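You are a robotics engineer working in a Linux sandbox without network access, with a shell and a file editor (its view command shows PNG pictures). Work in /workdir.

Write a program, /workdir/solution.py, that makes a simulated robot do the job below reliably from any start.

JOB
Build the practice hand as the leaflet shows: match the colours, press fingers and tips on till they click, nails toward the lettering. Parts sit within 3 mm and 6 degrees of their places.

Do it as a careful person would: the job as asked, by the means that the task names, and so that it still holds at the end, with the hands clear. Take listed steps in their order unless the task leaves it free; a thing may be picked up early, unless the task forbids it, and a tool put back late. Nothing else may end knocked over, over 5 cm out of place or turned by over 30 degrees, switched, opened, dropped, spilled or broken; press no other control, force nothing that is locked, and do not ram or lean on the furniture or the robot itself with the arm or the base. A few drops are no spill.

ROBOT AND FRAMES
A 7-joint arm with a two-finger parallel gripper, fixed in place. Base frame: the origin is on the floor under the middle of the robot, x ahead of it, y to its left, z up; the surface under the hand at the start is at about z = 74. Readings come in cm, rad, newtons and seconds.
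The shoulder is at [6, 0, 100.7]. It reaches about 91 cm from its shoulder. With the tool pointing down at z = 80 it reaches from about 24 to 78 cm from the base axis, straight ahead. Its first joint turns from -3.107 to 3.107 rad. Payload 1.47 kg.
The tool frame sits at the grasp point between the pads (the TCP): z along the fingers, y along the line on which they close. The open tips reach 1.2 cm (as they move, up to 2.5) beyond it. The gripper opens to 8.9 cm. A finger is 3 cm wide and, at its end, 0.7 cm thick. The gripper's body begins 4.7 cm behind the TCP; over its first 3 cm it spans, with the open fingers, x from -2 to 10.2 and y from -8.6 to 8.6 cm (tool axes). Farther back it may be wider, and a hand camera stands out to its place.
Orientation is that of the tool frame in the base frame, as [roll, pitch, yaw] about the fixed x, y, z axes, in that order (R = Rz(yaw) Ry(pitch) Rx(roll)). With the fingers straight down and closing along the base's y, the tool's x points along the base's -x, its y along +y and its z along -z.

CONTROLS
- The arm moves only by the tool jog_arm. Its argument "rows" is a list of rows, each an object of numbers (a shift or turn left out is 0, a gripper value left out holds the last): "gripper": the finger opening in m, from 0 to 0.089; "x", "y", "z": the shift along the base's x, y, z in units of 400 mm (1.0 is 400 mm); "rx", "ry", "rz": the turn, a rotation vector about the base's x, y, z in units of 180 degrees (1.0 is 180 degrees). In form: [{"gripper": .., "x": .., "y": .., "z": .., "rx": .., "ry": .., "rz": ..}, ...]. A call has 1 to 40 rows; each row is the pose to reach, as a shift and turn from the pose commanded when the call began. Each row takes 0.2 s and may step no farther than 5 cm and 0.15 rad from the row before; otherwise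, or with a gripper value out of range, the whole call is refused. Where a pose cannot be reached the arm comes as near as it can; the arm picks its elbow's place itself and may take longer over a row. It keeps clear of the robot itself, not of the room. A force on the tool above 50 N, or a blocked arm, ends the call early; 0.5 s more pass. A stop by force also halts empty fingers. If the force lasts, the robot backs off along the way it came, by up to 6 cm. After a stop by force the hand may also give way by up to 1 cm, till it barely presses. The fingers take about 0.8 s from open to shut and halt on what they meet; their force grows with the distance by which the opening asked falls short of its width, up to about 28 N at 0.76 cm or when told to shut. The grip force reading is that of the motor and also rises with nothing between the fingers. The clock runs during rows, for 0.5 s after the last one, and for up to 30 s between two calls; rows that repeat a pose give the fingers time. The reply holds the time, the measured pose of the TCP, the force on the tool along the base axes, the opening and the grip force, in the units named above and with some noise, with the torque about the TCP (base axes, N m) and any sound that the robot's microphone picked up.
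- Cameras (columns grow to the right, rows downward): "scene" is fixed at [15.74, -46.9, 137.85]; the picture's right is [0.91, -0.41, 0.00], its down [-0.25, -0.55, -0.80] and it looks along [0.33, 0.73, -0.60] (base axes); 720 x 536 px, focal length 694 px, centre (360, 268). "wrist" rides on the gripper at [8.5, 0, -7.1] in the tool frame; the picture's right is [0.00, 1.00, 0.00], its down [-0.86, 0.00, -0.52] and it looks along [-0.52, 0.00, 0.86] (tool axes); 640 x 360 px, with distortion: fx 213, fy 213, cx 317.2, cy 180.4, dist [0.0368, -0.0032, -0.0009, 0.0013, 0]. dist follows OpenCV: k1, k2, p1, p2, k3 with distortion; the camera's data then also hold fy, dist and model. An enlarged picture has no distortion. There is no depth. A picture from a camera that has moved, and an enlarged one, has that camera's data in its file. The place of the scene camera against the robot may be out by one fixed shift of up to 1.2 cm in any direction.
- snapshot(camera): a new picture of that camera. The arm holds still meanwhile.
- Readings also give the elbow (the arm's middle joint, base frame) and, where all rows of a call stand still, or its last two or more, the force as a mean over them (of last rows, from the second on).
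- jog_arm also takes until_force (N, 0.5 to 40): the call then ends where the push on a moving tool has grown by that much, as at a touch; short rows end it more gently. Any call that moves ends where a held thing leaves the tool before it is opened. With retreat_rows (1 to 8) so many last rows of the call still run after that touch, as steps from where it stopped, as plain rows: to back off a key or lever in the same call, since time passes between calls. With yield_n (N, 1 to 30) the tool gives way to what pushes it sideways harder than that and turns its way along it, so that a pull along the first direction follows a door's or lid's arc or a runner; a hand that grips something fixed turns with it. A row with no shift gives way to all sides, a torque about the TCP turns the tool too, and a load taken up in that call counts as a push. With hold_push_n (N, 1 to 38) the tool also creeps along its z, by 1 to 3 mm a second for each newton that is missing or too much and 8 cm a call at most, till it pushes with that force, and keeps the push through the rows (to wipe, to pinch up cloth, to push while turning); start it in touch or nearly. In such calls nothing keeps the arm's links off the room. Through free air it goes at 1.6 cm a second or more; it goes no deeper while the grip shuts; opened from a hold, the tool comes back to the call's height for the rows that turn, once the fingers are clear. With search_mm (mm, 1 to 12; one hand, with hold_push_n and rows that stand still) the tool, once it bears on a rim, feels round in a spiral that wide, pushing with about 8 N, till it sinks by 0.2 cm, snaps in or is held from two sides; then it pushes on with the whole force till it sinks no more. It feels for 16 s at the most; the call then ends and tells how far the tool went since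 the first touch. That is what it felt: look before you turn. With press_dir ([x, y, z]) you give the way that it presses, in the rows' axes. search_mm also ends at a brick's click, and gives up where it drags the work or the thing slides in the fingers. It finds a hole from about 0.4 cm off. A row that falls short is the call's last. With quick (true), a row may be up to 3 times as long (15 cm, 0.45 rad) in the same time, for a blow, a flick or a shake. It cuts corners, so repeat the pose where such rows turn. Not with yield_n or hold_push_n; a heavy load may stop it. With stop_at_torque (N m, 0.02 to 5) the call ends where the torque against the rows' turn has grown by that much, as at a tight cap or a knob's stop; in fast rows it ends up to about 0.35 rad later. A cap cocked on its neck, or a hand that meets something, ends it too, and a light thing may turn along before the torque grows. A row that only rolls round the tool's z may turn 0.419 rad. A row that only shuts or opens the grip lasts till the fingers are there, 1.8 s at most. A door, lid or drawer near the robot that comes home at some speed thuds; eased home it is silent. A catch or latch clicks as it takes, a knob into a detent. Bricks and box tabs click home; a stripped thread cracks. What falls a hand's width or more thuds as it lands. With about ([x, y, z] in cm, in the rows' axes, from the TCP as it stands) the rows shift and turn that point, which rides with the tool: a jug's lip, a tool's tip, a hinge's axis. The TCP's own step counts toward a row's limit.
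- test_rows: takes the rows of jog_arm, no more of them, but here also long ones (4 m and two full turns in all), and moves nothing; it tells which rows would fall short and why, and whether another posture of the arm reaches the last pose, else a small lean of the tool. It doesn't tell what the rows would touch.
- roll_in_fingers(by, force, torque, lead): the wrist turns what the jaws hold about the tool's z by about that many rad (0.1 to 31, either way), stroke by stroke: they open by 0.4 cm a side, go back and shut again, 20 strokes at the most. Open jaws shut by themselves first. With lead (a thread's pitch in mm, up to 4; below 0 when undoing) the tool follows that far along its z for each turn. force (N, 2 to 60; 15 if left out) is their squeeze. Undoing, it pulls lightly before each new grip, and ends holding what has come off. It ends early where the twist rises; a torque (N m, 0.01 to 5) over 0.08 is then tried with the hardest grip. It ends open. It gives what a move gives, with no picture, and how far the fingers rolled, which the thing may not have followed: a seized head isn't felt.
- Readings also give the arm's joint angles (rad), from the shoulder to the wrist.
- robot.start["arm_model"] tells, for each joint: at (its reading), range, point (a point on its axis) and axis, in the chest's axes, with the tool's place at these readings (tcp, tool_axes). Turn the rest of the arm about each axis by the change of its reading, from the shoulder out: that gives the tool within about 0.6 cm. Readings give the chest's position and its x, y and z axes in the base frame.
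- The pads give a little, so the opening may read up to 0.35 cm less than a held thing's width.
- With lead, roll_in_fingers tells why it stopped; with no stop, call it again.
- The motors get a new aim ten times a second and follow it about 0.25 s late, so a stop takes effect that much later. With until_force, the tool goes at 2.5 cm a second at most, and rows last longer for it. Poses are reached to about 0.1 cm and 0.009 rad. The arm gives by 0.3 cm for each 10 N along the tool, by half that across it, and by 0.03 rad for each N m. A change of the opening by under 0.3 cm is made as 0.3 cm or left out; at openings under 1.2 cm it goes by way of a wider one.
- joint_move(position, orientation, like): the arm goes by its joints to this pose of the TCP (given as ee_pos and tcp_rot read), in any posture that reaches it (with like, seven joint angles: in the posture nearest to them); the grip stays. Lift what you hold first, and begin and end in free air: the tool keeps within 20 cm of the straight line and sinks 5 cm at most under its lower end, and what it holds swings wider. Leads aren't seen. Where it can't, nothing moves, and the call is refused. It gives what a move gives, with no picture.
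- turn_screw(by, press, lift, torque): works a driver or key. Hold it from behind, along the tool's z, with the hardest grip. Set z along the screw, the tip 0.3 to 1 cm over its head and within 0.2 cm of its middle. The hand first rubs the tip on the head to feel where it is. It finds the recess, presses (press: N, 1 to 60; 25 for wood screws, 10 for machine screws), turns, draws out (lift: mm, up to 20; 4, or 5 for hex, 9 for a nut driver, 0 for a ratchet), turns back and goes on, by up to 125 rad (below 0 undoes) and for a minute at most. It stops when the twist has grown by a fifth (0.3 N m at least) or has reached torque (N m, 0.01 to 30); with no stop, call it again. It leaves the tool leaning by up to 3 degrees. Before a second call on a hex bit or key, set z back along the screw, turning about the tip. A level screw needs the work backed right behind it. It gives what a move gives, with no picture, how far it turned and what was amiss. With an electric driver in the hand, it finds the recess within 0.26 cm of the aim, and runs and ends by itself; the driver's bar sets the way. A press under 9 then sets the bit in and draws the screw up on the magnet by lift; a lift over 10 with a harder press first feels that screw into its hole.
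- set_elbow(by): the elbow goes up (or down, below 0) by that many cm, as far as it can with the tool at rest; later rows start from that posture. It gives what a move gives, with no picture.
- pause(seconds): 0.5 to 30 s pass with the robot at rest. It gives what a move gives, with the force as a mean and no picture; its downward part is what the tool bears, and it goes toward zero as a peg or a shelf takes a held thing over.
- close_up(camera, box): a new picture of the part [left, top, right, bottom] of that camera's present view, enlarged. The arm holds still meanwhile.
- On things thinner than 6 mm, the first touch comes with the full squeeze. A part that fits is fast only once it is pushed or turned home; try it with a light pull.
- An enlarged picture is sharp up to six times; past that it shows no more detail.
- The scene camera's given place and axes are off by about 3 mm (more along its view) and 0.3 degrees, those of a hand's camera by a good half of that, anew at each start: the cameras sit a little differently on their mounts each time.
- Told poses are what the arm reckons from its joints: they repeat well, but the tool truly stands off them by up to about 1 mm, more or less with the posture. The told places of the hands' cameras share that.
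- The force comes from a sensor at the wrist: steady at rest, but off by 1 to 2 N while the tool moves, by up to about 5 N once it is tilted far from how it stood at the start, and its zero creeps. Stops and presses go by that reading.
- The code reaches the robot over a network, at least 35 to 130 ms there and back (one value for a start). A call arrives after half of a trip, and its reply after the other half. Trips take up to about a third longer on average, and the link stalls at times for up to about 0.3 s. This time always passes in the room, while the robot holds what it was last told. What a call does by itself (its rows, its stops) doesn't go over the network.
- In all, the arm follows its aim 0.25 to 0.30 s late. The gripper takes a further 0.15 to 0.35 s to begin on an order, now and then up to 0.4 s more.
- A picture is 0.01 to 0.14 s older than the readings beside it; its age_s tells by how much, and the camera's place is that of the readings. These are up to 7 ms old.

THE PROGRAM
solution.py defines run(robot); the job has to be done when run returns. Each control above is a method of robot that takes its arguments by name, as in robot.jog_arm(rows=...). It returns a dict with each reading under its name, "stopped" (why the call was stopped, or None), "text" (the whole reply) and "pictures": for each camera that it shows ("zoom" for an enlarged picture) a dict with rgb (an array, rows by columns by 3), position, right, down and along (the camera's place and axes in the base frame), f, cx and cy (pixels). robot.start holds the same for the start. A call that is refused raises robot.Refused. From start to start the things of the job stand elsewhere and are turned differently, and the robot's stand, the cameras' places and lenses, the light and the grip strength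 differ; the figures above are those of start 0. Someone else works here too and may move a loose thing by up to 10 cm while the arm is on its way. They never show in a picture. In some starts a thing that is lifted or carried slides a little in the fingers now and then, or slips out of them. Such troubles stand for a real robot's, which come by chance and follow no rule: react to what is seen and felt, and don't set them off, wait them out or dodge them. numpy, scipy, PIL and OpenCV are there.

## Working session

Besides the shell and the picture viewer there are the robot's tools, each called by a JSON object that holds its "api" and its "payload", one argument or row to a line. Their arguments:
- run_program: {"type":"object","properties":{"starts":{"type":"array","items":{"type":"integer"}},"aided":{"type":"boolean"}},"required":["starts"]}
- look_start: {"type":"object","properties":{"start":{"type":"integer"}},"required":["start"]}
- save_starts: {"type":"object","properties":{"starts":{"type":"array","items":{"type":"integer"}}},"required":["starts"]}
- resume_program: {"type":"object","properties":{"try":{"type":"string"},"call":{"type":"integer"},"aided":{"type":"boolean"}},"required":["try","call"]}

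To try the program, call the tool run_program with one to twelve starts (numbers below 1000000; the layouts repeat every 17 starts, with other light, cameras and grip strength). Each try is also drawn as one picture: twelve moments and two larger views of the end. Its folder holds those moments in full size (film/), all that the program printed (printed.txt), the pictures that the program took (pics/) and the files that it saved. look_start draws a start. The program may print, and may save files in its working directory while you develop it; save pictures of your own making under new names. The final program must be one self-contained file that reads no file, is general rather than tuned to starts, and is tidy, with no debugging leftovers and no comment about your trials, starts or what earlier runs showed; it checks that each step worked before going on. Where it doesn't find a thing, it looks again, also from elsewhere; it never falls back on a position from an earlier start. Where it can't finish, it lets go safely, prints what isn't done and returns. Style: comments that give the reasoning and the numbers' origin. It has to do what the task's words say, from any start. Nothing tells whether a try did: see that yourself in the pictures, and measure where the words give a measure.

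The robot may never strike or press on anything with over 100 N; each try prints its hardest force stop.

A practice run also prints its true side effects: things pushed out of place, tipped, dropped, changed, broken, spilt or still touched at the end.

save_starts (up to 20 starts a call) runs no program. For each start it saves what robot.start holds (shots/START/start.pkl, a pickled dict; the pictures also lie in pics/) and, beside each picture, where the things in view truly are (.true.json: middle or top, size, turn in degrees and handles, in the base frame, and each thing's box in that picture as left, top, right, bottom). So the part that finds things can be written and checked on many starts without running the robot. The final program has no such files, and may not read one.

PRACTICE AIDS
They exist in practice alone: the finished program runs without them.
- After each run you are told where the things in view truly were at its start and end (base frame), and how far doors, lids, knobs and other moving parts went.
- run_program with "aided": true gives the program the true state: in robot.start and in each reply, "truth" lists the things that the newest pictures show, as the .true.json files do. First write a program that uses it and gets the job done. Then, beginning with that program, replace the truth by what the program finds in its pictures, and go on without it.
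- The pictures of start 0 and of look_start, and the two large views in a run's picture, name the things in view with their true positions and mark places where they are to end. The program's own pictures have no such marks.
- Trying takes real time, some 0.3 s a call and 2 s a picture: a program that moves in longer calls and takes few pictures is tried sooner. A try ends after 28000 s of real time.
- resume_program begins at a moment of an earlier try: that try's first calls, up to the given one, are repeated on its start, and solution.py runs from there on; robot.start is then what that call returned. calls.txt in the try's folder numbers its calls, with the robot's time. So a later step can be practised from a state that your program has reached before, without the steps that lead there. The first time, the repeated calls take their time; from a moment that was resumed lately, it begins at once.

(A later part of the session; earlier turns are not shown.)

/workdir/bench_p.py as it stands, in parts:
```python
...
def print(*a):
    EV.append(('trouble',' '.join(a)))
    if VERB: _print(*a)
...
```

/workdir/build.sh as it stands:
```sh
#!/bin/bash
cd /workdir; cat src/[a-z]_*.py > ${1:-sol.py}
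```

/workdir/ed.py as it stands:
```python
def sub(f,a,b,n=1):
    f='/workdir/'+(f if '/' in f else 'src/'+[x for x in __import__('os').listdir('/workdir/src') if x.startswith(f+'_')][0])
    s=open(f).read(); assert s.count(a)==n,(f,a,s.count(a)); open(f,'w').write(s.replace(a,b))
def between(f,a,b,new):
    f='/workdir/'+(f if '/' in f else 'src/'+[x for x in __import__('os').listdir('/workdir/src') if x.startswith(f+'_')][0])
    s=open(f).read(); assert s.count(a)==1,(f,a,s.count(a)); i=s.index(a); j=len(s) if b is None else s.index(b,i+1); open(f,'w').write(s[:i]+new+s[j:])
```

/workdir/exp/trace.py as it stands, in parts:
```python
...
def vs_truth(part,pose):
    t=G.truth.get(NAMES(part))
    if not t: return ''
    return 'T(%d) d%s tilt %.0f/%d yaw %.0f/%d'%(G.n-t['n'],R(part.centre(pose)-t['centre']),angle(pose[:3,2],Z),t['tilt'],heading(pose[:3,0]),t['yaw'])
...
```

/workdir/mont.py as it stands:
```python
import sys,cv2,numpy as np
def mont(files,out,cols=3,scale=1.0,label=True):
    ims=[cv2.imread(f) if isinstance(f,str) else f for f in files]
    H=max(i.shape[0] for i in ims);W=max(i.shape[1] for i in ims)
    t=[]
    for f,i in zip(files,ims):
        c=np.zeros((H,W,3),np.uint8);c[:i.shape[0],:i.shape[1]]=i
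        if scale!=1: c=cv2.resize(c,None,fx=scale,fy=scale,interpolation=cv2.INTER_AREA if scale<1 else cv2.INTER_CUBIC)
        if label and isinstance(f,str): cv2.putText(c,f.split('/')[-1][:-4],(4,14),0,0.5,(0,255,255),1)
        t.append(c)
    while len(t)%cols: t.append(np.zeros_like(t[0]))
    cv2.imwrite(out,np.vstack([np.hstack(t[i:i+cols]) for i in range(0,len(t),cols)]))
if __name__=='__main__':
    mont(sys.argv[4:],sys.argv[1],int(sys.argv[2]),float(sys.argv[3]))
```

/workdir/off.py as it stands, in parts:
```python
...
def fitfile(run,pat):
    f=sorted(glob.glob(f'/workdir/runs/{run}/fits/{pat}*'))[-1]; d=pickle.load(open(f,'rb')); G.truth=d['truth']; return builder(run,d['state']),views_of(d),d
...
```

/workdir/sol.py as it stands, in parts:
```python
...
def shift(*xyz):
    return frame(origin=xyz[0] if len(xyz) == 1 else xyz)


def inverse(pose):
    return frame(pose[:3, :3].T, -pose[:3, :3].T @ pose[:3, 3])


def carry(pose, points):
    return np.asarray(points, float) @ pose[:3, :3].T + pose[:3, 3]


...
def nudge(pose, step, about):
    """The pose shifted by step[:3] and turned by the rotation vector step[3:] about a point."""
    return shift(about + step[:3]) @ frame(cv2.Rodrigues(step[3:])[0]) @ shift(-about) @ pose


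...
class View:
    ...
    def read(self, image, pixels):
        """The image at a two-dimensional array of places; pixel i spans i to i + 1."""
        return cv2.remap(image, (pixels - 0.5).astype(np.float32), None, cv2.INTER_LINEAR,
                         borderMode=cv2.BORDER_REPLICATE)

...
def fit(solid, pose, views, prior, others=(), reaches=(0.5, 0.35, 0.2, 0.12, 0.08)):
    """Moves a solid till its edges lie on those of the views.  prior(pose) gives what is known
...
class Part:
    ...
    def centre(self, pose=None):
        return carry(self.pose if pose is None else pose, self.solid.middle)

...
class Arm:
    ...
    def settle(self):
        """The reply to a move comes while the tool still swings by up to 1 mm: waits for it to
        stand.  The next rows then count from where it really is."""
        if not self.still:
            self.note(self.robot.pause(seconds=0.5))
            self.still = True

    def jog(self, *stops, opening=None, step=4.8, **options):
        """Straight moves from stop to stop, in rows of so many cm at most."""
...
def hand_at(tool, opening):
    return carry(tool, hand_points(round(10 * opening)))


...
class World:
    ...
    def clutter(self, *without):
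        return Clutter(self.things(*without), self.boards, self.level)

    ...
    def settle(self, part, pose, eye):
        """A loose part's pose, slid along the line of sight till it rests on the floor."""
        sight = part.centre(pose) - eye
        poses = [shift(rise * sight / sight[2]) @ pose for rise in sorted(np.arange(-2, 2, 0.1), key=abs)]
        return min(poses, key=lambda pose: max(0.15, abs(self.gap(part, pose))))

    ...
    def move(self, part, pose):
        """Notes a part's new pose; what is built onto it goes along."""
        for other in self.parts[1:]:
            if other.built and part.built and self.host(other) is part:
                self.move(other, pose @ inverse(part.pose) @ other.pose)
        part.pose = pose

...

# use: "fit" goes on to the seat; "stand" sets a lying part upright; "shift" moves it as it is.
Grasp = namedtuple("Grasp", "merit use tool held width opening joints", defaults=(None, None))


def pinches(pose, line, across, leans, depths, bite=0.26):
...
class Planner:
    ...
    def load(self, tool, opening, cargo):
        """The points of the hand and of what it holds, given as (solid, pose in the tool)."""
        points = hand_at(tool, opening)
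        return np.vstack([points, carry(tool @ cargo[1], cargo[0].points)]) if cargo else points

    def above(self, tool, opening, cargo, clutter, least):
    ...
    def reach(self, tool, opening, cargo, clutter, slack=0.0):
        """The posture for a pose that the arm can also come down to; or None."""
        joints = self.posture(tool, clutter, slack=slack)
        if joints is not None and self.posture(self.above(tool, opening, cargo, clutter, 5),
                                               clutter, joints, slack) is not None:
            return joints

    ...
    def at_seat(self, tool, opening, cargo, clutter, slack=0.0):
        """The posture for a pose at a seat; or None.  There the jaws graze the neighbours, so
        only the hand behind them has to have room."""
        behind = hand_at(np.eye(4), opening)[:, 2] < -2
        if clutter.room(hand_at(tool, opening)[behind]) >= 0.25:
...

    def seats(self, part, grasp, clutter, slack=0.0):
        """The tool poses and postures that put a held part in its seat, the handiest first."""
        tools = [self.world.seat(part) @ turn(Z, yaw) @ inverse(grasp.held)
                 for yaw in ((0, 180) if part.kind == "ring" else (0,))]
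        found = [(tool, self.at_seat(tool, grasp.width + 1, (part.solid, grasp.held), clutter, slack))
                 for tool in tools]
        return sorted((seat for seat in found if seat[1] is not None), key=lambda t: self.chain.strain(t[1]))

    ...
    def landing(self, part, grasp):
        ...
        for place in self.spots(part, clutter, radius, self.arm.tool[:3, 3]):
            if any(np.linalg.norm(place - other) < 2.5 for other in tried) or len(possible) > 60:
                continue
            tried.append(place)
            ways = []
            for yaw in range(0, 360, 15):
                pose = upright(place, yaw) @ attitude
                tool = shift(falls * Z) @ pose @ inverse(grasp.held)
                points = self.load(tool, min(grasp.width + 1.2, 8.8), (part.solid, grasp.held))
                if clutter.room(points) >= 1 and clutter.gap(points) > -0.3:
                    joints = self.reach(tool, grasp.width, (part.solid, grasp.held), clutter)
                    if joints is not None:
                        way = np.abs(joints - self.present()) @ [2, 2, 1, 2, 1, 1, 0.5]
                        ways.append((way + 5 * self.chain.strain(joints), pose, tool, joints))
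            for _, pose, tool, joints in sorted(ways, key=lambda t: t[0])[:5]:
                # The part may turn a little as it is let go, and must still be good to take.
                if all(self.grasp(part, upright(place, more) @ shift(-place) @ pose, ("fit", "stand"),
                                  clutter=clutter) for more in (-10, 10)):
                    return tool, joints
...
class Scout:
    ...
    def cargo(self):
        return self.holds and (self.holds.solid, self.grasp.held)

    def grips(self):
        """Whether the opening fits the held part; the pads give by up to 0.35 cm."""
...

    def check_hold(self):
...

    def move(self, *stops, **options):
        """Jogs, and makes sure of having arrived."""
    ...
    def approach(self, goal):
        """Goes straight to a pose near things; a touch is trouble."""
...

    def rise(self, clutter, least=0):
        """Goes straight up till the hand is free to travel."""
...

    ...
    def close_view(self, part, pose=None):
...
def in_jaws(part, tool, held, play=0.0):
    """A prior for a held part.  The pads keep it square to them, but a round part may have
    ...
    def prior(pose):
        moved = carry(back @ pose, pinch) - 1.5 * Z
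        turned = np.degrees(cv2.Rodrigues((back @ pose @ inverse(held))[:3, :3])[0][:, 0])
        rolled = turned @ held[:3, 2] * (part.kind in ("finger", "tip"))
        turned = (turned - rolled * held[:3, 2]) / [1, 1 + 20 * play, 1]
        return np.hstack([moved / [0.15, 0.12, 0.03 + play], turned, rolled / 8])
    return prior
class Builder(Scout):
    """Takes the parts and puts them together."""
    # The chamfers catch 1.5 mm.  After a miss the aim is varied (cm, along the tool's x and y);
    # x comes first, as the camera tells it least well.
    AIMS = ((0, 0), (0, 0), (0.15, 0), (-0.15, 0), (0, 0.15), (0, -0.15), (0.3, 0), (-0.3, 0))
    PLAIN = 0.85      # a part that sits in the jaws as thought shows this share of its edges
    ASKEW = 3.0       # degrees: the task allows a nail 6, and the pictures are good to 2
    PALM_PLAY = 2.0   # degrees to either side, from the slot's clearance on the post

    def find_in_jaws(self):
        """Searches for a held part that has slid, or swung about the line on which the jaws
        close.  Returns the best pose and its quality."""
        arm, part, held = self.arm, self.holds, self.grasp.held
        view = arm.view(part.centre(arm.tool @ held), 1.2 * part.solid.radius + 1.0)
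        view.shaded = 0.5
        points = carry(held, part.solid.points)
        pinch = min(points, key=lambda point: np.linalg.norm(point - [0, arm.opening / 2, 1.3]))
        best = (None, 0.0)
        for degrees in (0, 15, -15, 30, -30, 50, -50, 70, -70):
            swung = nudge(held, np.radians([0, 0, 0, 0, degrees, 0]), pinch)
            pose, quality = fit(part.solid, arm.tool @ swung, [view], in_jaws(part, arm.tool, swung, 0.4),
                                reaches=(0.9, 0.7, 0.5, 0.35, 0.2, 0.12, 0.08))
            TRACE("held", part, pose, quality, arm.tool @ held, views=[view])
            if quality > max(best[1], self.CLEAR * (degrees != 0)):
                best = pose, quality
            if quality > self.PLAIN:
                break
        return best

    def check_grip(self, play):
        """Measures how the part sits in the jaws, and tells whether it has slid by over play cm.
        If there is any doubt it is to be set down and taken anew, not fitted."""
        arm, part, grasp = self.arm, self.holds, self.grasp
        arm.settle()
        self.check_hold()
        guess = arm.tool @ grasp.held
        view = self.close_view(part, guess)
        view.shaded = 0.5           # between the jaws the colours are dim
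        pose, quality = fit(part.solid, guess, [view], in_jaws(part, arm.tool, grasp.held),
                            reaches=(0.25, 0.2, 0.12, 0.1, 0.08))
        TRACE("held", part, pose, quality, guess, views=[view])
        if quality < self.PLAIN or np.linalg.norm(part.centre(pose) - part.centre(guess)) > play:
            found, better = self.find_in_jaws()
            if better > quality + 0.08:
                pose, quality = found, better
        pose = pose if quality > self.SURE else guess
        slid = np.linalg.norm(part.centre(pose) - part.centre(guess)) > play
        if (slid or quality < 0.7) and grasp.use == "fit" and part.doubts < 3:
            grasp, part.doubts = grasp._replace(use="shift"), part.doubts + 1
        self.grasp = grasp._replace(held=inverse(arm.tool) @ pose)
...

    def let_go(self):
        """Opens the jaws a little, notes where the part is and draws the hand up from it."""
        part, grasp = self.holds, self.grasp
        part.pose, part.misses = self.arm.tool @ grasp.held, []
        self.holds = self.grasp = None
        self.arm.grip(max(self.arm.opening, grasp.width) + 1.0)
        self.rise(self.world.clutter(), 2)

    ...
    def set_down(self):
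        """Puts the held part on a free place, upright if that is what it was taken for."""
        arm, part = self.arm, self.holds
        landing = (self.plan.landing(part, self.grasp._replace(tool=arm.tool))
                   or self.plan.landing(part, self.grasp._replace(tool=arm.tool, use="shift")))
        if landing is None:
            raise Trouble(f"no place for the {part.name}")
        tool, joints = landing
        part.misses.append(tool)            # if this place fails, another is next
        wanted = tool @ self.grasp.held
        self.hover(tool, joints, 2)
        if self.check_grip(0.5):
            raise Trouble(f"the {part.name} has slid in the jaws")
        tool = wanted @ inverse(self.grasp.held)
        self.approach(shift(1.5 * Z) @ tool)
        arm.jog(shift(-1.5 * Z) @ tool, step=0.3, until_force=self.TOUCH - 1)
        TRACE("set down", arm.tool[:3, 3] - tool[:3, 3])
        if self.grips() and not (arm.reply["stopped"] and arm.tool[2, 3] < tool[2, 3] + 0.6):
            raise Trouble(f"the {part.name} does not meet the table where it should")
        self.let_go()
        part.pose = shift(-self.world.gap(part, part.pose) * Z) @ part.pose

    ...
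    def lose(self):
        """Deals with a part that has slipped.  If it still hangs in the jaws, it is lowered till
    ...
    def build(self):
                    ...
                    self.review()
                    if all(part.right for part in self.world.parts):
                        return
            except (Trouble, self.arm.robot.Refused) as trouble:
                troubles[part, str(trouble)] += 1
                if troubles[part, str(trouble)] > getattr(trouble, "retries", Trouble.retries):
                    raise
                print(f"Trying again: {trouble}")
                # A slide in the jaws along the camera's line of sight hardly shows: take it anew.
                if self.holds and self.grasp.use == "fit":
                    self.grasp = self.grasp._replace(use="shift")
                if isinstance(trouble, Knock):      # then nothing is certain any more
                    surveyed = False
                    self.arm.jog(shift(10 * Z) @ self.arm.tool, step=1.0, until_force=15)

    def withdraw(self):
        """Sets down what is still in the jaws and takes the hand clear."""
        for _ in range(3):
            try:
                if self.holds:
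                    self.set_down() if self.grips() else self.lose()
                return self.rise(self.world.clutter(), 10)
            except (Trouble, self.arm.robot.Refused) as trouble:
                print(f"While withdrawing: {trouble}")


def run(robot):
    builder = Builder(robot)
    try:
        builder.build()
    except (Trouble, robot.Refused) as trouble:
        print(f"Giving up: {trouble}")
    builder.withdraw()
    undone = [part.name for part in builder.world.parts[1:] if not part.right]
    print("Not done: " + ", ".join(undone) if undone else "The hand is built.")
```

```bash
cd /workdir && awk 'NR%3==2{print $3}' /tmp/mem.txt | sort -n | tail -1; grep -n "==== build palm" runs/041_start311/log.txt; awk '/==== build palm/{f=1} f' runs/041_start311/log.txt | cut -c1-190 | head -130
```

```text
2167
87:76 t78 ==== build palm 1 cpu 14
76 t78 ==== build palm 1 cpu 14
77 t82   . jog 12  [5.18 72.10 101.41] F [-0.1 -0.1 -0.1] o 5.40 0.10   
77 t82 cfm travelled 12 [1.6 0.8 0.2 0.7 -0.3 1.4 0.6] [-0.1 0.0 0.2 -0.0 -0.1 0.0 0.0]
78 t83   . pau  {'seconds': 0.5} [5.19 72.10 101.41] F [-0.1 -0.2 0.2] o 5.40 0.00   
81 t83 cfm palm q 0.98 v1 moved [-0.05 0.06 -0.04] 0.2 T(0) d[-0.10 -0.04 0.04] tilt 0/0 yaw -135/-135
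81 t83 grasp palm shift merit -4.23 lean 20 camz 0.34 w 3.20 open 4.80 q [1.6 1.1 0.2 0.8 -0.5 1.0 1.0]
82 t85   . jog 1  [5.19 72.10 101.42] F [-0.1 -0.2 0.2] o 4.81 0.00   
83 t87   . jog 7  [7.27 76.45 88.15] F [-0.5 -0.4 -0.3] o 4.81 0.10   
83 t87 cfm travelled 7 [1.6 1.1 0.2 0.7 -0.4 1.1 1.0] [-0.0 0.0 0.0 -0.0 -0.0 0.0 0.0]
84 t88   . pau  {'seconds': 0.5} [7.30 76.47 88.20] F [0.0 -0.1 0.1] o 4.81 0.00   
85 t88 cfm palm q 0.89 v1 moved [0.08 0.01 -0.02] 0.1 T(0) d[-0.02 -0.03 0.02] tilt 0/0 yaw -135/-135
85 t88 grasp palm shift merit -4.23 lean 20 camz 0.34 w 3.20 open 4.80 q [1.6 1.1 0.2 0.8 -0.5 1.0 1.0]
86 t89   . jog 1  [7.40 76.42 88.17] F [0.0 -0.3 0.0] o 4.81 0.10   
87 t92   . jog 13 {'until_force': 4.0} [7.43 76.51 82.22] F [0.1 -0.5 0.2] o 4.81 0.10   
88 t94   . jog 1  [7.43 76.49 82.21] F [0.0 -0.5 0.1] o 3.11 28.00   
89 t95   . jog 2  [7.32 76.49 84.28] F [-0.1 -0.5 -1.2] o 3.11 28.20   
90 t96   . pau  {'seconds': 0.5} [7.40 76.46 84.20] F [0.2 -0.2 -1.4] o 3.11 27.70   
91 t96 held palm q 0.92 slid [-0.00 -0.00 0.02] turned [0.1 -0.4 -0.2] T(0) d[-0.03 0.02 -0.02] tilt 0/0 yaw -135/-135
91 t96   == step palm 2 cpu 15
92 t99   . jog 7  [19.33 60.69 85.05] F [0.1 -0.3 -1.2] o 3.11 28.10   
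93 t101   . jog 7  [29.93 46.55 83.48] F [-0.2 -0.1 -1.5] o 3.11 27.60   
93 t101 cfm travelled 14 [1.3 0.4 -0.1 1.8 -0.3 1.0 2.2] [0.0 0.0 -0.0 -0.0 0.0 0.0 0.0]
94 t102   . pau  {'seconds': 0.5} [29.91 46.59 83.48] F [0.0 -0.1 -1.3] o 3.11 27.60   
95 t102 held palm q 0.91 slid [-0.00 0.01 0.02] turned [0.0 0.1 -0.2] T(0) d[-0.02 -0.00 -0.04] tilt 0/0 yaw 135/135
96 t103   . jog 2 {'until_force': 5.0} [29.93 46.57 82.95] F [-0.2 -0.1 -1.2] o 3.11 28.20   
97 t105   . jog 11 {'until_force': 3.0} [29.98 46.62 81.41] F [0.1 0.2 0.0] o 3.11 27.80  stopped in row 8: FORCE 
97 t105 set down [0.05 0.04 -0.07]
98 t107   . jog 1  [29.98 46.62 81.41] F [0.1 -0.1 0.2] o 4.25 0.10   
99 t108   . jog 4  [29.95 46.56 87.38] F [-0.2 -0.4 0.1] o 4.25 0.10   
99 t108   == step palm 3 cpu 16
100 t111   . jog 10  [26.92 51.32 90.45] F [0.0 -0.1 0.1] o 4.25 0.00   
101 t113   . jog 10  [24.99 54.97 86.86] F [-0.2 0.1 0.1] o 4.25 0.10   
101 t113 cfm travelled 20 [1.3 0.4 -0.0 1.8 -0.0 0.9 0.4] [-0.2 0.0 0.3 0.0 -0.1 0.0 0.1]
102 t114   . pau  {'seconds': 0.5} [24.99 54.96 86.89] F [-0.2 -0.3 0.4] o 4.25 0.20   
103 t114 cfm base q 0.90 v1 moved [0.03 0.01 0.01] 0.0 T(0) d[0.03 -0.04 -0.02] tilt 0/0 yaw 49/49
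104 t114 cfm base q 0.97 v1 moved [-0.01 -0.01 -0.01] 0.0 T(0) d[0.02 -0.05 -0.03] tilt 0/0 yaw 49/49
105 t118   . jog 13  [35.40 41.01 100.66] F [-0.2 -0.4 0.1] o 4.25 0.00   
105 t118 cfm travelled 13 [0.8 0.1 0.1 1.9 0.3 1.2 -1.6] [-0.3 0.0 0.3 0.0 -0.0 -0.0 0.0]
106 t119   . pau  {'seconds': 0.5} [35.42 41.03 100.63] F [-0.1 -0.2 -0.1] o 4.25 0.10   
109 t119 cfm palm q 0.94 v1 moved [0.04 -0.11 -0.01] 0.4 T(0) d[0.06 -0.07 -0.05] tilt 0/0 yaw 135/135
109 t119 cfm blue tip q 0.94 v1 moved [0.01 -0.05 0.10] 1.3 T(0) d[-0.02 -0.12 -0.01] tilt 92/93 yaw -124/-123
109 t119 cfm purple finger q 0.96 v1 moved [-0.00 -0.02 0.06] 10.2 T(0) d[-0.07 -0.00 0.04] tilt 93/92 yaw -99/-89
109 t119 cfm red finger q 0.87 v1 moved [0.04 -0.04 0.04] 10.6 T(0) d[-0.01 -0.02 0.04] tilt 91/94 yaw -147/-131
109 t119 cfm green finger q 0.93 v1 moved [-0.02 -0.06 0.11] 3.5 T(0) d[-0.06 -0.05 0.05] tilt 75/79 yaw -153/70
109 t119 grasp palm fit merit -0.37 lean 10 camz 0.17 w 3.20 open 4.80 q [0.9 0.4 0.2 2.1 0.2 0.7 -1.4]
110 t120   . jog 1  [35.42 41.03 100.63] F [-0.3 -0.1 0.0] o 4.84 0.10   
111 t123   . jog 7  [30.16 46.36 87.48] F [-0.3 -0.3 0.5] o 4.84 0.00   
111 t123 cfm travelled 7 [1.0 0.3 0.1 2.0 0.2 0.8 -1.5] [-0.3 0.0 0.3 0.0 -0.1 -0.0 0.1]
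112 t124   . pau  {'seconds': 0.5} [30.11 46.39 87.48] F [-0.3 -0.2 0.2] o 4.84 0.10   
113 t124 cfm palm q 0.89 v1 moved [-0.01 0.04 -0.03] 0.1 T(0) d[0.06 -0.02 -0.09] tilt 0/0 yaw 135/135
113 t124 grasp palm fit merit -0.44 lean 0 camz -0.00 w 3.20 open 4.80 q [1.0 0.4 0.1 2.0 -0.1 0.8 -1.2]
114 t125   . jog 2  [30.12 46.44 86.38] F [-0.4 -0.1 0.3] o 4.84 0.00   
115 t128   . jog 11 {'until_force': 4.0} [30.11 46.46 81.34] F [-0.1 -0.2 0.3] o 4.84 0.10   
116 t130   . jog 1  [30.11 46.48 81.35] F [-0.2 0.3 0.6] o 3.08 27.90   
117 t131   . jog 2  [30.09 46.51 83.44] F [0.0 -0.4 0.2] o 3.08 0.00   
118 t132   . pau  {'seconds': 0.5} [30.10 46.52 83.45] F [0.2 0.4 1.1] o 2.88 27.70   
119 t132 held palm q 0.36 slid [-0.02 0.02 0.01] turned [-0.2 0.2 0.2] T(0) d[0.71 -0.54 1.90] tilt 0/9 yaw 135/133
120 t132 held palm q 0.40 slid [-0.05 0.04 0.29] turned [-0.4 1.7 0.4] T(0) d[0.75 -0.56 1.63] tilt 2/9 yaw 134/133
120 t132 held palm q 0.53 slid [0.08 0.06 0.57] turned [0.2 16.0 0.3] T(0) d[0.67 -0.45 1.34] tilt 16/9 yaw 134/133
120 t132 held palm q 0.37 slid [-0.13 -0.00 -0.19] turned [-0.2 -16.3 0.4] T(0) d[0.77 -0.64 2.11] tilt 16/9 yaw 134/133
120 t132 held palm q 0.44 slid [0.13 0.03 1.20] turned [-0.1 33.6 0.0] T(0) d[0.62 -0.44 0.71] tilt 34/9 yaw 135/133
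120 t132 held palm q 0.38 slid [0.01 0.03 -0.51] turned [-0.1 -31.2 0.2] T(0) d[0.69 -0.52 2.43] tilt 31/9 yaw 134/133
120 t132 held palm q 0.37 slid [0.22 0.05 1.06] turned [0.3 44.0 0.0] T(0) d[0.57 -0.36 0.85] tilt 44/9 yaw 135/133
120 t132 held palm q 0.38 slid [0.25 -0.01 -0.72] turned [0.1 -45.2 0.7] T(0) d[0.49 -0.37 2.63] tilt 45/9 yaw 134/133
120 t132 held palm q 0.41 slid [0.09 0.03 1.23] turned [0.1 45.7 0.0] T(0) d[0.65 -0.47 0.68] tilt 46/9 yaw 135/133
120 t132 held palm q 0.40 slid [0.53 0.06 -0.39] turned [0.1 -57.8 -0.0] T(0) d[0.35 -0.13 2.30] tilt 58/9 yaw 135/133
120 t132   == step palm 4 cpu 18
121 t134   . jog 1  [30.04 46.43 83.44] F [1.2 0.2 2.6] o 2.88 28.00   
121 t134 cfm travelled 1 [1.0 0.3 0.1 2.0 -0.0 0.8 -1.2] [-0.2 0.0 0.3 0.0 -0.1 0.0 0.1]
122 t135   . pau  {'seconds': 0.5} [30.03 46.43 83.44] F [1.1 0.0 2.7] o 2.88 27.70   
123 t135 held palm q 0.39 slid [-0.02 0.06 0.01] turned [-0.3 0.1 -0.3] T(0) d[0.77 -0.59 1.88] tilt 0/9 yaw 135/134
124 t135 held palm q 0.41 slid [-0.04 0.03 0.26] turned [-0.4 1.5 0.4] T(0) d[0.76 -0.63 1.64] tilt 2/9 yaw 135/134
124 t135 held palm q 0.58 slid [0.10 0.05 0.55] turned [0.2 15.8 0.4] T(0) d[0.68 -0.51 1.35] tilt 16/9 yaw 135/134
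124 t135 held palm q 0.38 slid [-0.12 -0.00 -0.18] turned [-0.0 -16.2 0.3] T(0) d[0.79 -0.71 2.07] tilt 16/9 yaw 135/134
124 t135 held palm q 0.45 slid [0.14 0.02 1.19] turned [0.0 33.9 -0.1] T(0) d[0.62 -0.51 0.71] tilt 34/9 yaw 135/134
124 t135 held palm q 0.39 slid [0.01 0.03 -0.60] turned [-0.1 -31.8 0.1] T(0) d[0.72 -0.59 2.50] tilt 32/9 yaw 135/134
124 t135 held palm q 0.32 slid [0.20 0.01 1.05] turned [0.1 44.2 0.0] T(0) d[0.58 -0.48 0.84] tilt 44/9 yaw 135/134
124 t135 held palm q 0.40 slid [0.24 -0.02 -0.85] turned [0.1 -46.7 0.7] T(0) d[0.53 -0.47 2.74] tilt 46/9 yaw 134/134
124 t135 held palm q 0.36 slid [0.09 0.03 1.26] turned [-0.2 46.4 0.0] T(0) d[0.67 -0.54 0.64] tilt 47/9 yaw 135/134
124 t135 held palm q 0.37 slid [0.53 0.05 -0.58] turned [0.0 -59.9 -0.0] T(0) d[0.37 -0.22 2.48] tilt 60/9 yaw 135/134
125 t137   . jog 2 {'until_force': 5.0} [30.01 46.43 83.44] F [-0.1 -0.2 1.3] o 2.88 28.10  stopped in row 2: FORCE 
125 t137 PRINT Trying again: stopped in row 2: the force on the tool changed by as much as was asked; the commanded pose now lies on the row's line, as far along as the tool got
125 t137   == step palm 5 cpu 19
126 t138   . jog 2  [27.05 46.41 83.41] F [0.3 0.0 0.4] o 2.88 28.30   
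126 t138 cfm travelled 2 [1.1 0.3 0.1 2.1 -0.0 0.8 -1.2] [-0.3 0.0 0.3 0.0 -0.1 0.0 0.1]
127 t140   . pau  {'seconds': 0.5} [27.05 46.42 83.41] F [0.1 -0.3 0.4] o 2.88 28.10   
128 t140 held palm q 0.32 slid [0.02 -0.01 -0.01] turned [0.1 -0.1 -0.3] T(0) d[0.62 -0.54 1.88] tilt 0/8 yaw 135/134
129 t140 held palm q 0.31 slid [0.04 0.00 0.50] turned [0.2 3.7 0.1] T(0) d[0.61 -0.53 1.37] tilt 4/8 yaw 135/134
129 t140 held palm q 0.51 slid [0.10 0.08 0.53] turned [0.5 15.7 -0.2] T(0) d[0.63 -0.43 1.35] tilt 16/8 yaw 135/134
129 t140 held palm q 0.29 slid [-0.17 0.02 -0.41] turned [0.0 -18.6 -0.2] T(0) d[0.77 -0.66 2.28] tilt 19/8 yaw 135/134
129 t140 held palm q 0.51 slid [0.13 0.02 1.14] turned [0.6 33.0 0.0] T(0) d[0.57 -0.45 0.73] tilt 33/8 yaw 135/134
129 t140 held palm q 0.41 slid [0.02 0.09 -0.34] turned [-0.4 -31.0 -0.8] T(0) d[0.69 -0.47 2.22] tilt 31/8 yaw 135/134
129 t140 held palm q 0.35 slid [0.14 -0.02 1.05] turned [1.0 40.6 -0.2] T(0) d[0.53 -0.47 0.82] tilt 40/8 yaw 135/134
129 t140 held palm q 0.40 slid [0.19 0.06 -0.62] turned [-0.3 -45.0 -0.5] T(0) d[0.53 -0.37 2.49] tilt 45/8 yaw 135/134
129 t140 held palm q 0.36 slid [0.13 -0.01 1.26] turned [1.0 46.6 -0.1] T(0) d[0.54 -0.47 0.61] tilt 46/8 yaw 134/134
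129 t140 held palm q 0.35 slid [0.54 0.03 -0.32] turned [-0.2 -58.2 -0.3] T(0) d[0.28 -0.14 2.19] tilt 58/8 yaw 135/134
130 t141   . jog 2 {'until_force': 5.0} [27.01 46.45 83.40] F [-0.2 -0.4 0.6] o 2.88 27.80  stopped in row 2: FORCE 
130 t141 PRINT Trying again: stopped in row 2: the force on the tool changed by as much as was asked; the commanded pose now lies on the row's line, as far along as the tool got
130 t141   == step palm 6 cpu 20
131 t143   . jog 3  [23.99 47.92 83.40] F [-0.1 -0.1 -1.0] o 2.84 27.90   
131 t143  travelled 3 [1.2 0.3 0.1 2.0 -0.0 0.8 -1.4] [-0.3 0.0 0.3 -0.0 -0.2 0.0 0.1]
132 t144   . pau  {'seconds': 0.5} [24.01 47.93 83.43] F [0.1 -0.2 -1.1] o 2.84 27.60   
133 t144 held palm q 0.24 slid [0.01 -0.02 -0.00] turned [0.8 -0.3 0.1] T(0) d[0.69 -0.36 1.90] tilt 1/6 yaw 150/149
134 t144 held palm q 0.24 slid [-0.11 -0.03 0.03] turned [0.5 -0.9 0.1] T(0) d[0.79 -0.43 1.87] tilt 1/6 yaw 150/149
134 t144 held palm q 0.43 slid [0.09 0.05 0.44] turned [0.7 15.2 0.3] T(0) d[0.66 -0.26 1.45] tilt 15/6 yaw 149/149
134 t144 held palm q 0.28 slid [-0.13 -0.04 -0.11] turned [-0.1 -14.5 0.3] T(0) d[0.80 -0.45 2.01] tilt 15/6 yaw 149/149
134 t144 held palm q 0.43 slid [0.04 0.02 0.87] turned [1.2 31.3 0.1] T(0) d[0.69 -0.32 1.02] tilt 31/6 yaw 149/149
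134 t144 held palm q 0.30 slid [0.03 -0.01 -0.57] turned [-0.5 -33.1 0.2] T(0) d[0.67 -0.34 2.46] tilt 33/6 yaw 149/149
134 t144 held palm q 0.37 slid [0.04 -0.08 0.77] turned [-0.1 40.0 -0.1] T(0) d[0.64 -0.40 1.12] tilt 40/6 yaw 150/149
134 t144 held palm q 0.39 slid [0.15 -0.06 -1.15] turned [0.4 -51.4 0.5] T(0) d[0.54 -0.33 3.04] tilt 51/6 yaw 149/149
134 t144 held palm q 0.48 slid [-0.06 -0.08 0.89] turned [0.3 41.1 -0.1] T(0) d[0.72 -0.46 1.00] tilt 41/6 yaw 150/149
134 t144 held palm q 0.35 slid [0.52 -0.03 -0.52] turned [-0.3 -62.5 0.5] T(0) d[0.24 -0.11 2.41] tilt 63/6 yaw 148/149
135 t146   . jog 2 {'until_force': 5.0} [24.04 48.04 83.36] F [0.1 -0.2 0.4] o 2.88 28.10  stopped in row 2: FORCE 
135 t146 PRINT Trying again: stopped in row 2: the force on the tool changed by as much as was asked; the commanded pose now lies on the row's line, as far along as the tool got
135 t146   == step palm 7 cpu 21
136 t148   . jog 3  [20.96 50.86 83.37] F [0.0 0.0 -0.9] o 2.88 27.80   
136 t148  travelled 3 [1.2 0.4 0.1 2.0 -0.0 0.8 -1.6] [-0.4 0.0 0.4 0.0 -0.2 0.0 0.1]
137 t149   . pau  {'seconds': 0.5} [20.99 50.87 83.39] F [0.0 -0.2 -1.0] o 2.88 28.00   
138 t149 held palm q 0.33 slid [-0.06 -0.04 0.01] turned [0.7 0.5 0.4] T(0) d[0.66 -0.23 1.73] tilt 1/2 yaw 165/165
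139 t149 held palm q 0.32 slid [-0.02 -0.03 0.26] turned [0.4 2.6 -0.2] T(0) d[0.62 -0.21 1.49] tilt 3/2 yaw 165/165
139 t149 held palm q 0.32 slid [-0.03 0.02 0.72] turned [0.3 16.6 -0.2] T(0) d[0.65 -0.16 1.02] tilt 17/2 yaw 165/165
139 t149 held palm q 0.36 slid [-0.15 -0.01 0.11] turned [-0.4 -13.7 -0.1] T(0) d[0.75 -0.23 1.64] tilt 13/2 yaw 165/165
139 t149 held palm q 0.36 slid [-0.17 -0.04 0.54] turned [-0.2 24.9 -0.1] T(0) d[0.77 -0.26 1.21] tilt 25/2 yaw 165/165
139 t149 held palm q 0.36 slid [-0.02 -0.02 -0.29] turned [-0.4 -31.3 0.3] T(0) d[0.63 -0.20 2.04] tilt 31/2 yaw 164/165
139 t149 held palm q 0.41 slid [-0.28 -0.06 0.58] turned [-0.1 33.1 0.0] T(0) d[0.87 -0.30 1.17] tilt 33/2 yaw 165/165
139 t149 held palm q 0.37 slid [0.00 -0.07 -1.09] turned [-0.1 -50.3 0.5] T(0) d[0.59 -0.24 2.83] tilt 50/2 yaw 164/165
139 t149 held palm q 0.37 slid [-0.10 -0.05 1.11] turned [0.8 44.4 -0.1] T(0) d[0.70 -0.25 0.64] tilt 45/2 yaw 165/165
139 t149 held palm q 0.39 slid [0.60 -0.10 -0.45] turned [-0.5 -64.6 1.3] T(0) d[0.01 -0.11 2.19] tilt 64/2 yaw 162/165
140 t151   . jog 2 {'until_force': 5.0} [21.02 51.03 83.20] F [0.0 -0.1 0.5] o 2.88 28.00  stopped in row 2: FORCE 
140 t151 PRINT Trying again: stopped in row 2: the force on the tool changed by as much as was asked; the commanded pose now lies on the row's line, as far along as the tool got
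```

View /workdir/runs/041_start311/film.png

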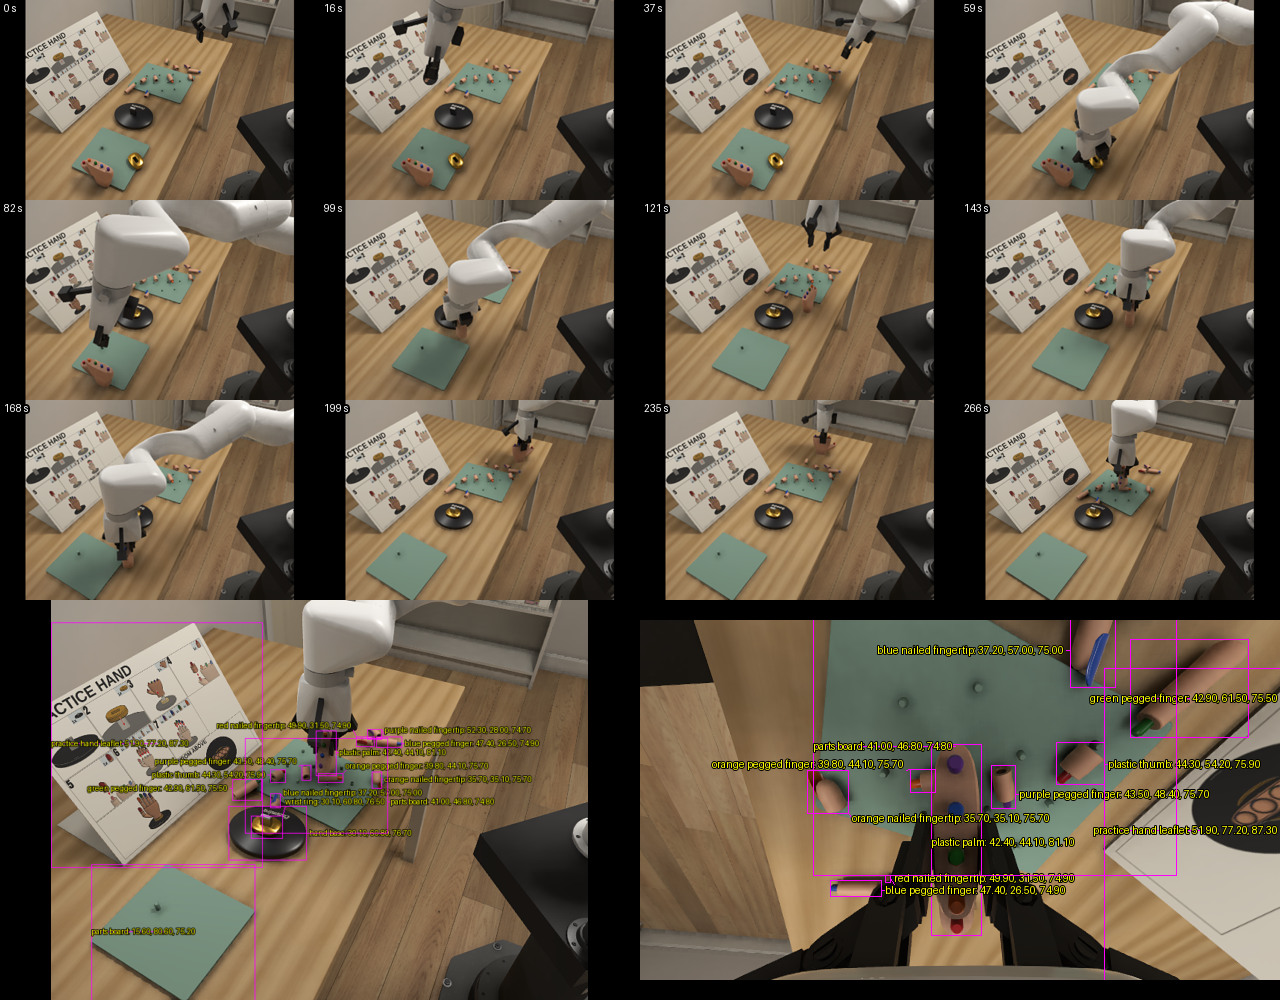

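```bash
cd /workdir && cat > /tmp/s1.py <<'EOF'
import re,glob,collections,numpy as np
rows=[]
for f in sorted(glob.glob('/workdir/runs/0[34]*/log.txt')):
    groups=[];last=None
    for l in open(f):
        m=re.match(r'(\d+) t\d+ held (.*) q ([\d.]+) slid \[(.*?)\] turned \[(.*?)\] T\((\d+)\) d\[(.*?)\] tilt (\d+)/(\d+)',l)
        if m:
            e=(int(m[1]),m[2],float(m[3]),np.array(m[7].split(),float),int(m[6]),int(m[8])-int(m[9]))
            if last is not None and e[0]-last<=1: groups[-1].append(e)
            else: groups.append([e])
            last=e[0]
    for g in groups: rows.append((f.split('/')[-2],g))
print(len(rows))
q=np.array([g[0][2] for r,g in rows]); print(np.percentile(q,[0.5,1,2,5,10,50]))
for r,g in rows:
    best=max(e[2] for e in g)
    if best<0.72 and '041_start311' not in r: print(r,g[0][0],g[0][1],'first %.2f best %.2f'%(g[0][2],best),g[0][3],'age',g[0][4],'dtilt',g[0][5])
EOF
python3 /tmp/s1.py; grep -n "cargo\|\.held)" bench_p.py bench_d.py | head -20; ls runs/041_start311/fits | grep -E '^01(19|20)'
```

```text
1642
[0.2641 0.32   0.6638 0.86   0.89   0.95  ]
bench_p.py:73:                c0,c1=[b.holds.centre(t@b.grasp.held) for t in (s.tool,p)]
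bench_p.py:87:            s.sw=1; ax=np.cross((s.arm.tool@g.held)[:3,2],Z); P=nudge(s.arm.tool@g.held,np.append([0,0,0],unit(ax)*0.3),carry(s.arm.tool@g.held,9.6*Z)); s.grasp=g._replace(held=inverse(s.arm.tool)@P); return True
0119_10_h_palm.pkl
0120_11_h_palm.pkl
0120_12_h_palm.pkl
0120_13_h_palm.pkl
0120_14_h_palm.pkl
0120_15_h_palm.pkl
0120_16_h_palm.pkl
0120_17_h_palm.pkl
0120_18_h_palm.pkl
0120_19_h_palm.pkl
```

```bash
cd /workdir && cat > /tmp/e5.py <<'EOF'
from ed import *
sub('h','''# use: "fit" goes on to the seat; "stand" sets a lying part upright; "shift" moves it as it is.
Grasp = namedtuple("Grasp", "merit use tool held width opening joints", defaults=(None, None))
''','''# use: "fit" goes on to the seat; "stand" sets a lying part upright; "shift" moves it as it is.
# held: the part's pose in the tool frame; sag: how much lower than that it may be hanging.
Grasp = namedtuple("Grasp", "merit use tool held width opening joints sag", defaults=(None, None, 0.0))
''')
sub('h','''        """The points of the hand and of what it holds, given as (solid, pose in the tool)."""
        points = hand_at(tool, opening)
        return np.vstack([points, carry(tool @ cargo[1], cargo[0].points)]) if cargo else points
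''','''        """The points of the hand and of what it holds, given as (part, grasp)."""
        if not cargo:
            return hand_at(tool, opening)
        part, grasp = cargo
        return np.vstack([hand_at(tool, opening), carry(tool @ grasp.held, part.solid.points) - grasp.sag * Z])
''')
sub('h','self.at_seat(tool, grasp.width + 1, (part.solid, grasp.held), clutter, slack)','self.at_seat(tool, grasp.width + 1, (part, grasp), clutter, slack)')
sub('h','self.load(tool, min(grasp.width + 1.2, 8.8), (part.solid, grasp.held))','self.load(tool, min(grasp.width + 1.2, 8.8), (part, grasp._replace(sag=0)))')
sub('h','self.reach(tool, grasp.width, (part.solid, grasp.held), clutter)','self.reach(tool, grasp.width, (part, grasp), clutter)')
sub('i','return self.holds and (self.holds.solid, self.grasp.held)','return self.holds and (self.holds, self.grasp)')
sub('j','moved / [0.15, 0.12, 0.03 + play]','moved / [0.15 + play / 2, 0.12, 0.03 + play]')
sub('j','''    PALM_PLAY = 2.0 ''','''    SAG = 3.5         # cm: as far as a part can slide along the pads and still be held
    PALM_PLAY = 2.0 ''')
between('j','    def find_in_jaws(self):','    def let_go(self):','''    def find_in_jaws(self):
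        """Searches for a held part that has slid down, or swung about the line on which the jaws
        close.  Returns the best pose and its quality."""
        arm, part = self.arm, self.holds
        guess, best = arm.tool @ self.grasp.held, (None, 0.0)
        view = arm.view(part.centre(guess) - 0.5 * Z, 1.2 * part.solid.radius + 1.0)
        view.shaded = 0.5
        moves = itertools.product(np.arange(0, min(part.solid.radius, self.SAG), 1.4),
                                  (0, 15, -15, 30, -30, 50, -50, 70, -70))
        for down, degrees in sorted(moves, key=lambda move: 12 * move[0] + abs(move[1])):
            slid = inverse(arm.tool) @ shift(-down * Z) @ guess
            pinch = min(carry(slid, part.solid.points),
                        key=lambda point: np.linalg.norm(point - [0, arm.opening / 2, 1.3]))
            swung = nudge(slid, np.radians([0, 0, 0, 0, degrees, 0]), pinch)
            pose, quality = fit(part.solid, arm.tool @ swung, [view], in_jaws(part, arm.tool, swung, 0.4),
                                reaches=(0.9, 0.7, 0.5, 0.35, 0.2, 0.12, 0.08))
            TRACE("held", part, pose, quality, guess, views=[view])
            if quality > max(best[1], self.CLEAR * bool(down or degrees)):
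                best = pose, quality
            if quality > self.PLAIN:
                break
        return best

    def distrust_grip(self):
        """The held part may have slid unseen: it is carried higher, set down by touch and taken anew."""
        use = "shift" if self.grasp.use == "fit" else self.grasp.use
        self.grasp = self.grasp._replace(use=use, sag=self.SAG)

    def check_grip(self, play):
        """Measures how the part sits in the jaws, and tells whether it has slid by over play cm.
        If there is any doubt it is to be set down and taken anew, not fitted."""
        arm, part, grasp = self.arm, self.holds, self.grasp
        arm.settle()
        self.check_hold()
        guess = arm.tool @ grasp.held
        view = self.close_view(part, guess)
        view.shaded = 0.5           # between the jaws the colours are dim
        pose, quality = fit(part.solid, guess, [view], in_jaws(part, arm.tool, grasp.held),
                            reaches=(0.25, 0.2, 0.12, 0.1, 0.08))
        TRACE("held", part, pose, quality, guess, views=[view])
        if quality < self.PLAIN or np.linalg.norm(part.centre(pose) - part.centre(guess)) > play:
            found, better = self.find_in_jaws()
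            if better > quality + 0.08:
                pose, quality = found, better
        pose = pose if quality > self.SURE else guess
        slid = np.linalg.norm(part.centre(pose) - part.centre(guess)) > play
        self.grasp = grasp._replace(held=inverse(arm.tool) @ pose)
        if part.doubts < 3 and (quality < 0.7 or slid and grasp.use == "fit"):
            part.doubts += grasp.use == "fit"
            self.distrust_grip()
        return slid

''')
sub('j','''        tool = wanted @ inverse(self.grasp.held)
        self.approach(shift(1.5 * Z) @ tool)
        arm.jog(shift(-1.5 * Z) @ tool, step=0.3, until_force=self.TOUCH - 1)
        TRACE("set down", arm.tool[:3, 3] - tool[:3, 3])
        if self.grips() and not (arm.reply["stopped"] and arm.tool[2, 3] < tool[2, 3] + 0.6):
''','''        tool, sag = wanted @ inverse(self.grasp.held), self.grasp.sag
        self.approach(shift((1.5 + sag) * Z) @ tool)
        arm.jog(shift(-1.5 * Z) @ tool, step=0.3, until_force=self.TOUCH - 1)
        TRACE("set down", arm.tool[:3, 3] - tool[:3, 3])
        if self.grips() and not (arm.reply["stopped"] and arm.tool[2, 3] < tool[2, 3] + sag + 0.6):
''')
sub('j','''                # A slide in the jaws along the camera's line of sight hardly shows: take it anew.
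                if self.holds and self.grasp.use == "fit":
                    self.grasp = self.grasp._replace(use="shift")
''','''                if self.holds:      # a slide along the camera's line of sight hardly shows
                    self.distrust_grip()
''')
between('j','    def withdraw(self):','def run(robot):','''    def withdraw(self):
        """Sets down what is still in the jaws, or else lowers it on the spot; takes the hand clear."""
        for release in (self.set_down, self.set_down, self.lose, self.lose):
            try:
                if self.holds:
                    release() if self.grips() else self.lose()
                return self.rise(self.world.clutter(), 10)
            except (Trouble, self.arm.robot.Refused) as trouble:
                print(f"While withdrawing: {trouble}")


''')
EOF
./x /tmp/e5.py && ./build.sh && cat > /tmp/r2.py <<'EOF'
exec(open('/workdir/off.py').read())
_T=TRACE
def TRACE(tag,*a,views=()):
    if tag=='held':
        p,P,q,g=a; print('   q %.2f'%q,vs_truth(p,P))
for pat in ('0120_11','0134_','0139_'):
    b,views,d=fitfile('041_start311',pat)
    b.arm.view=lambda *a:views[0]
    t=time.process_time(); P,q=b.find_in_jaws(); print(pat,q,time.process_time()-t)
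EOF
./x /tmp/r2.py
```

```text
   q 0.42 T(-120) d[0.80 -0.60 1.62] tilt 1/9 yaw 134/133
   q 0.55 T(-120) d[0.69 -0.45 1.32] tilt 16/9 yaw 134/133
   q 0.36 T(-120) d[0.87 -0.73 2.10] tilt 17/9 yaw 134/133
   q 0.92 T(-120) d[0.16 -0.05 -0.16] tilt 9/9 yaw 133/133
0120_11 0.9158290549736169 0.26606862600000003
   q 0.25 T(-134) d[1.01 -0.53 1.78] tilt 2/6 yaw 150/149
   q 0.38 T(-134) d[0.68 -0.27 1.42] tilt 15/6 yaw 149/149
   q 0.28 T(-134) d[0.92 -0.53 1.99] tilt 15/6 yaw 149/149
   q 0.99 T(-134) d[0.13 -0.00 -0.09] tilt 6/6 yaw 150/149
0134_ 0.9929099685613723 0.26070799
   q 0.29 T(-139) d[0.71 -0.22 1.51] tilt 2/2 yaw 165/165
   q 0.32 T(-139) d[0.77 -0.21 0.78] tilt 18/2 yaw 165/165
   q 0.39 T(-139) d[0.87 -0.26 1.66] tilt 15/2 yaw 165/165
   q 0.96 T(-139) d[0.16 -0.03 -0.14] tilt 2/2 yaw 165/165
0139_ 0.9606193666402015 0.25655657499999995
```

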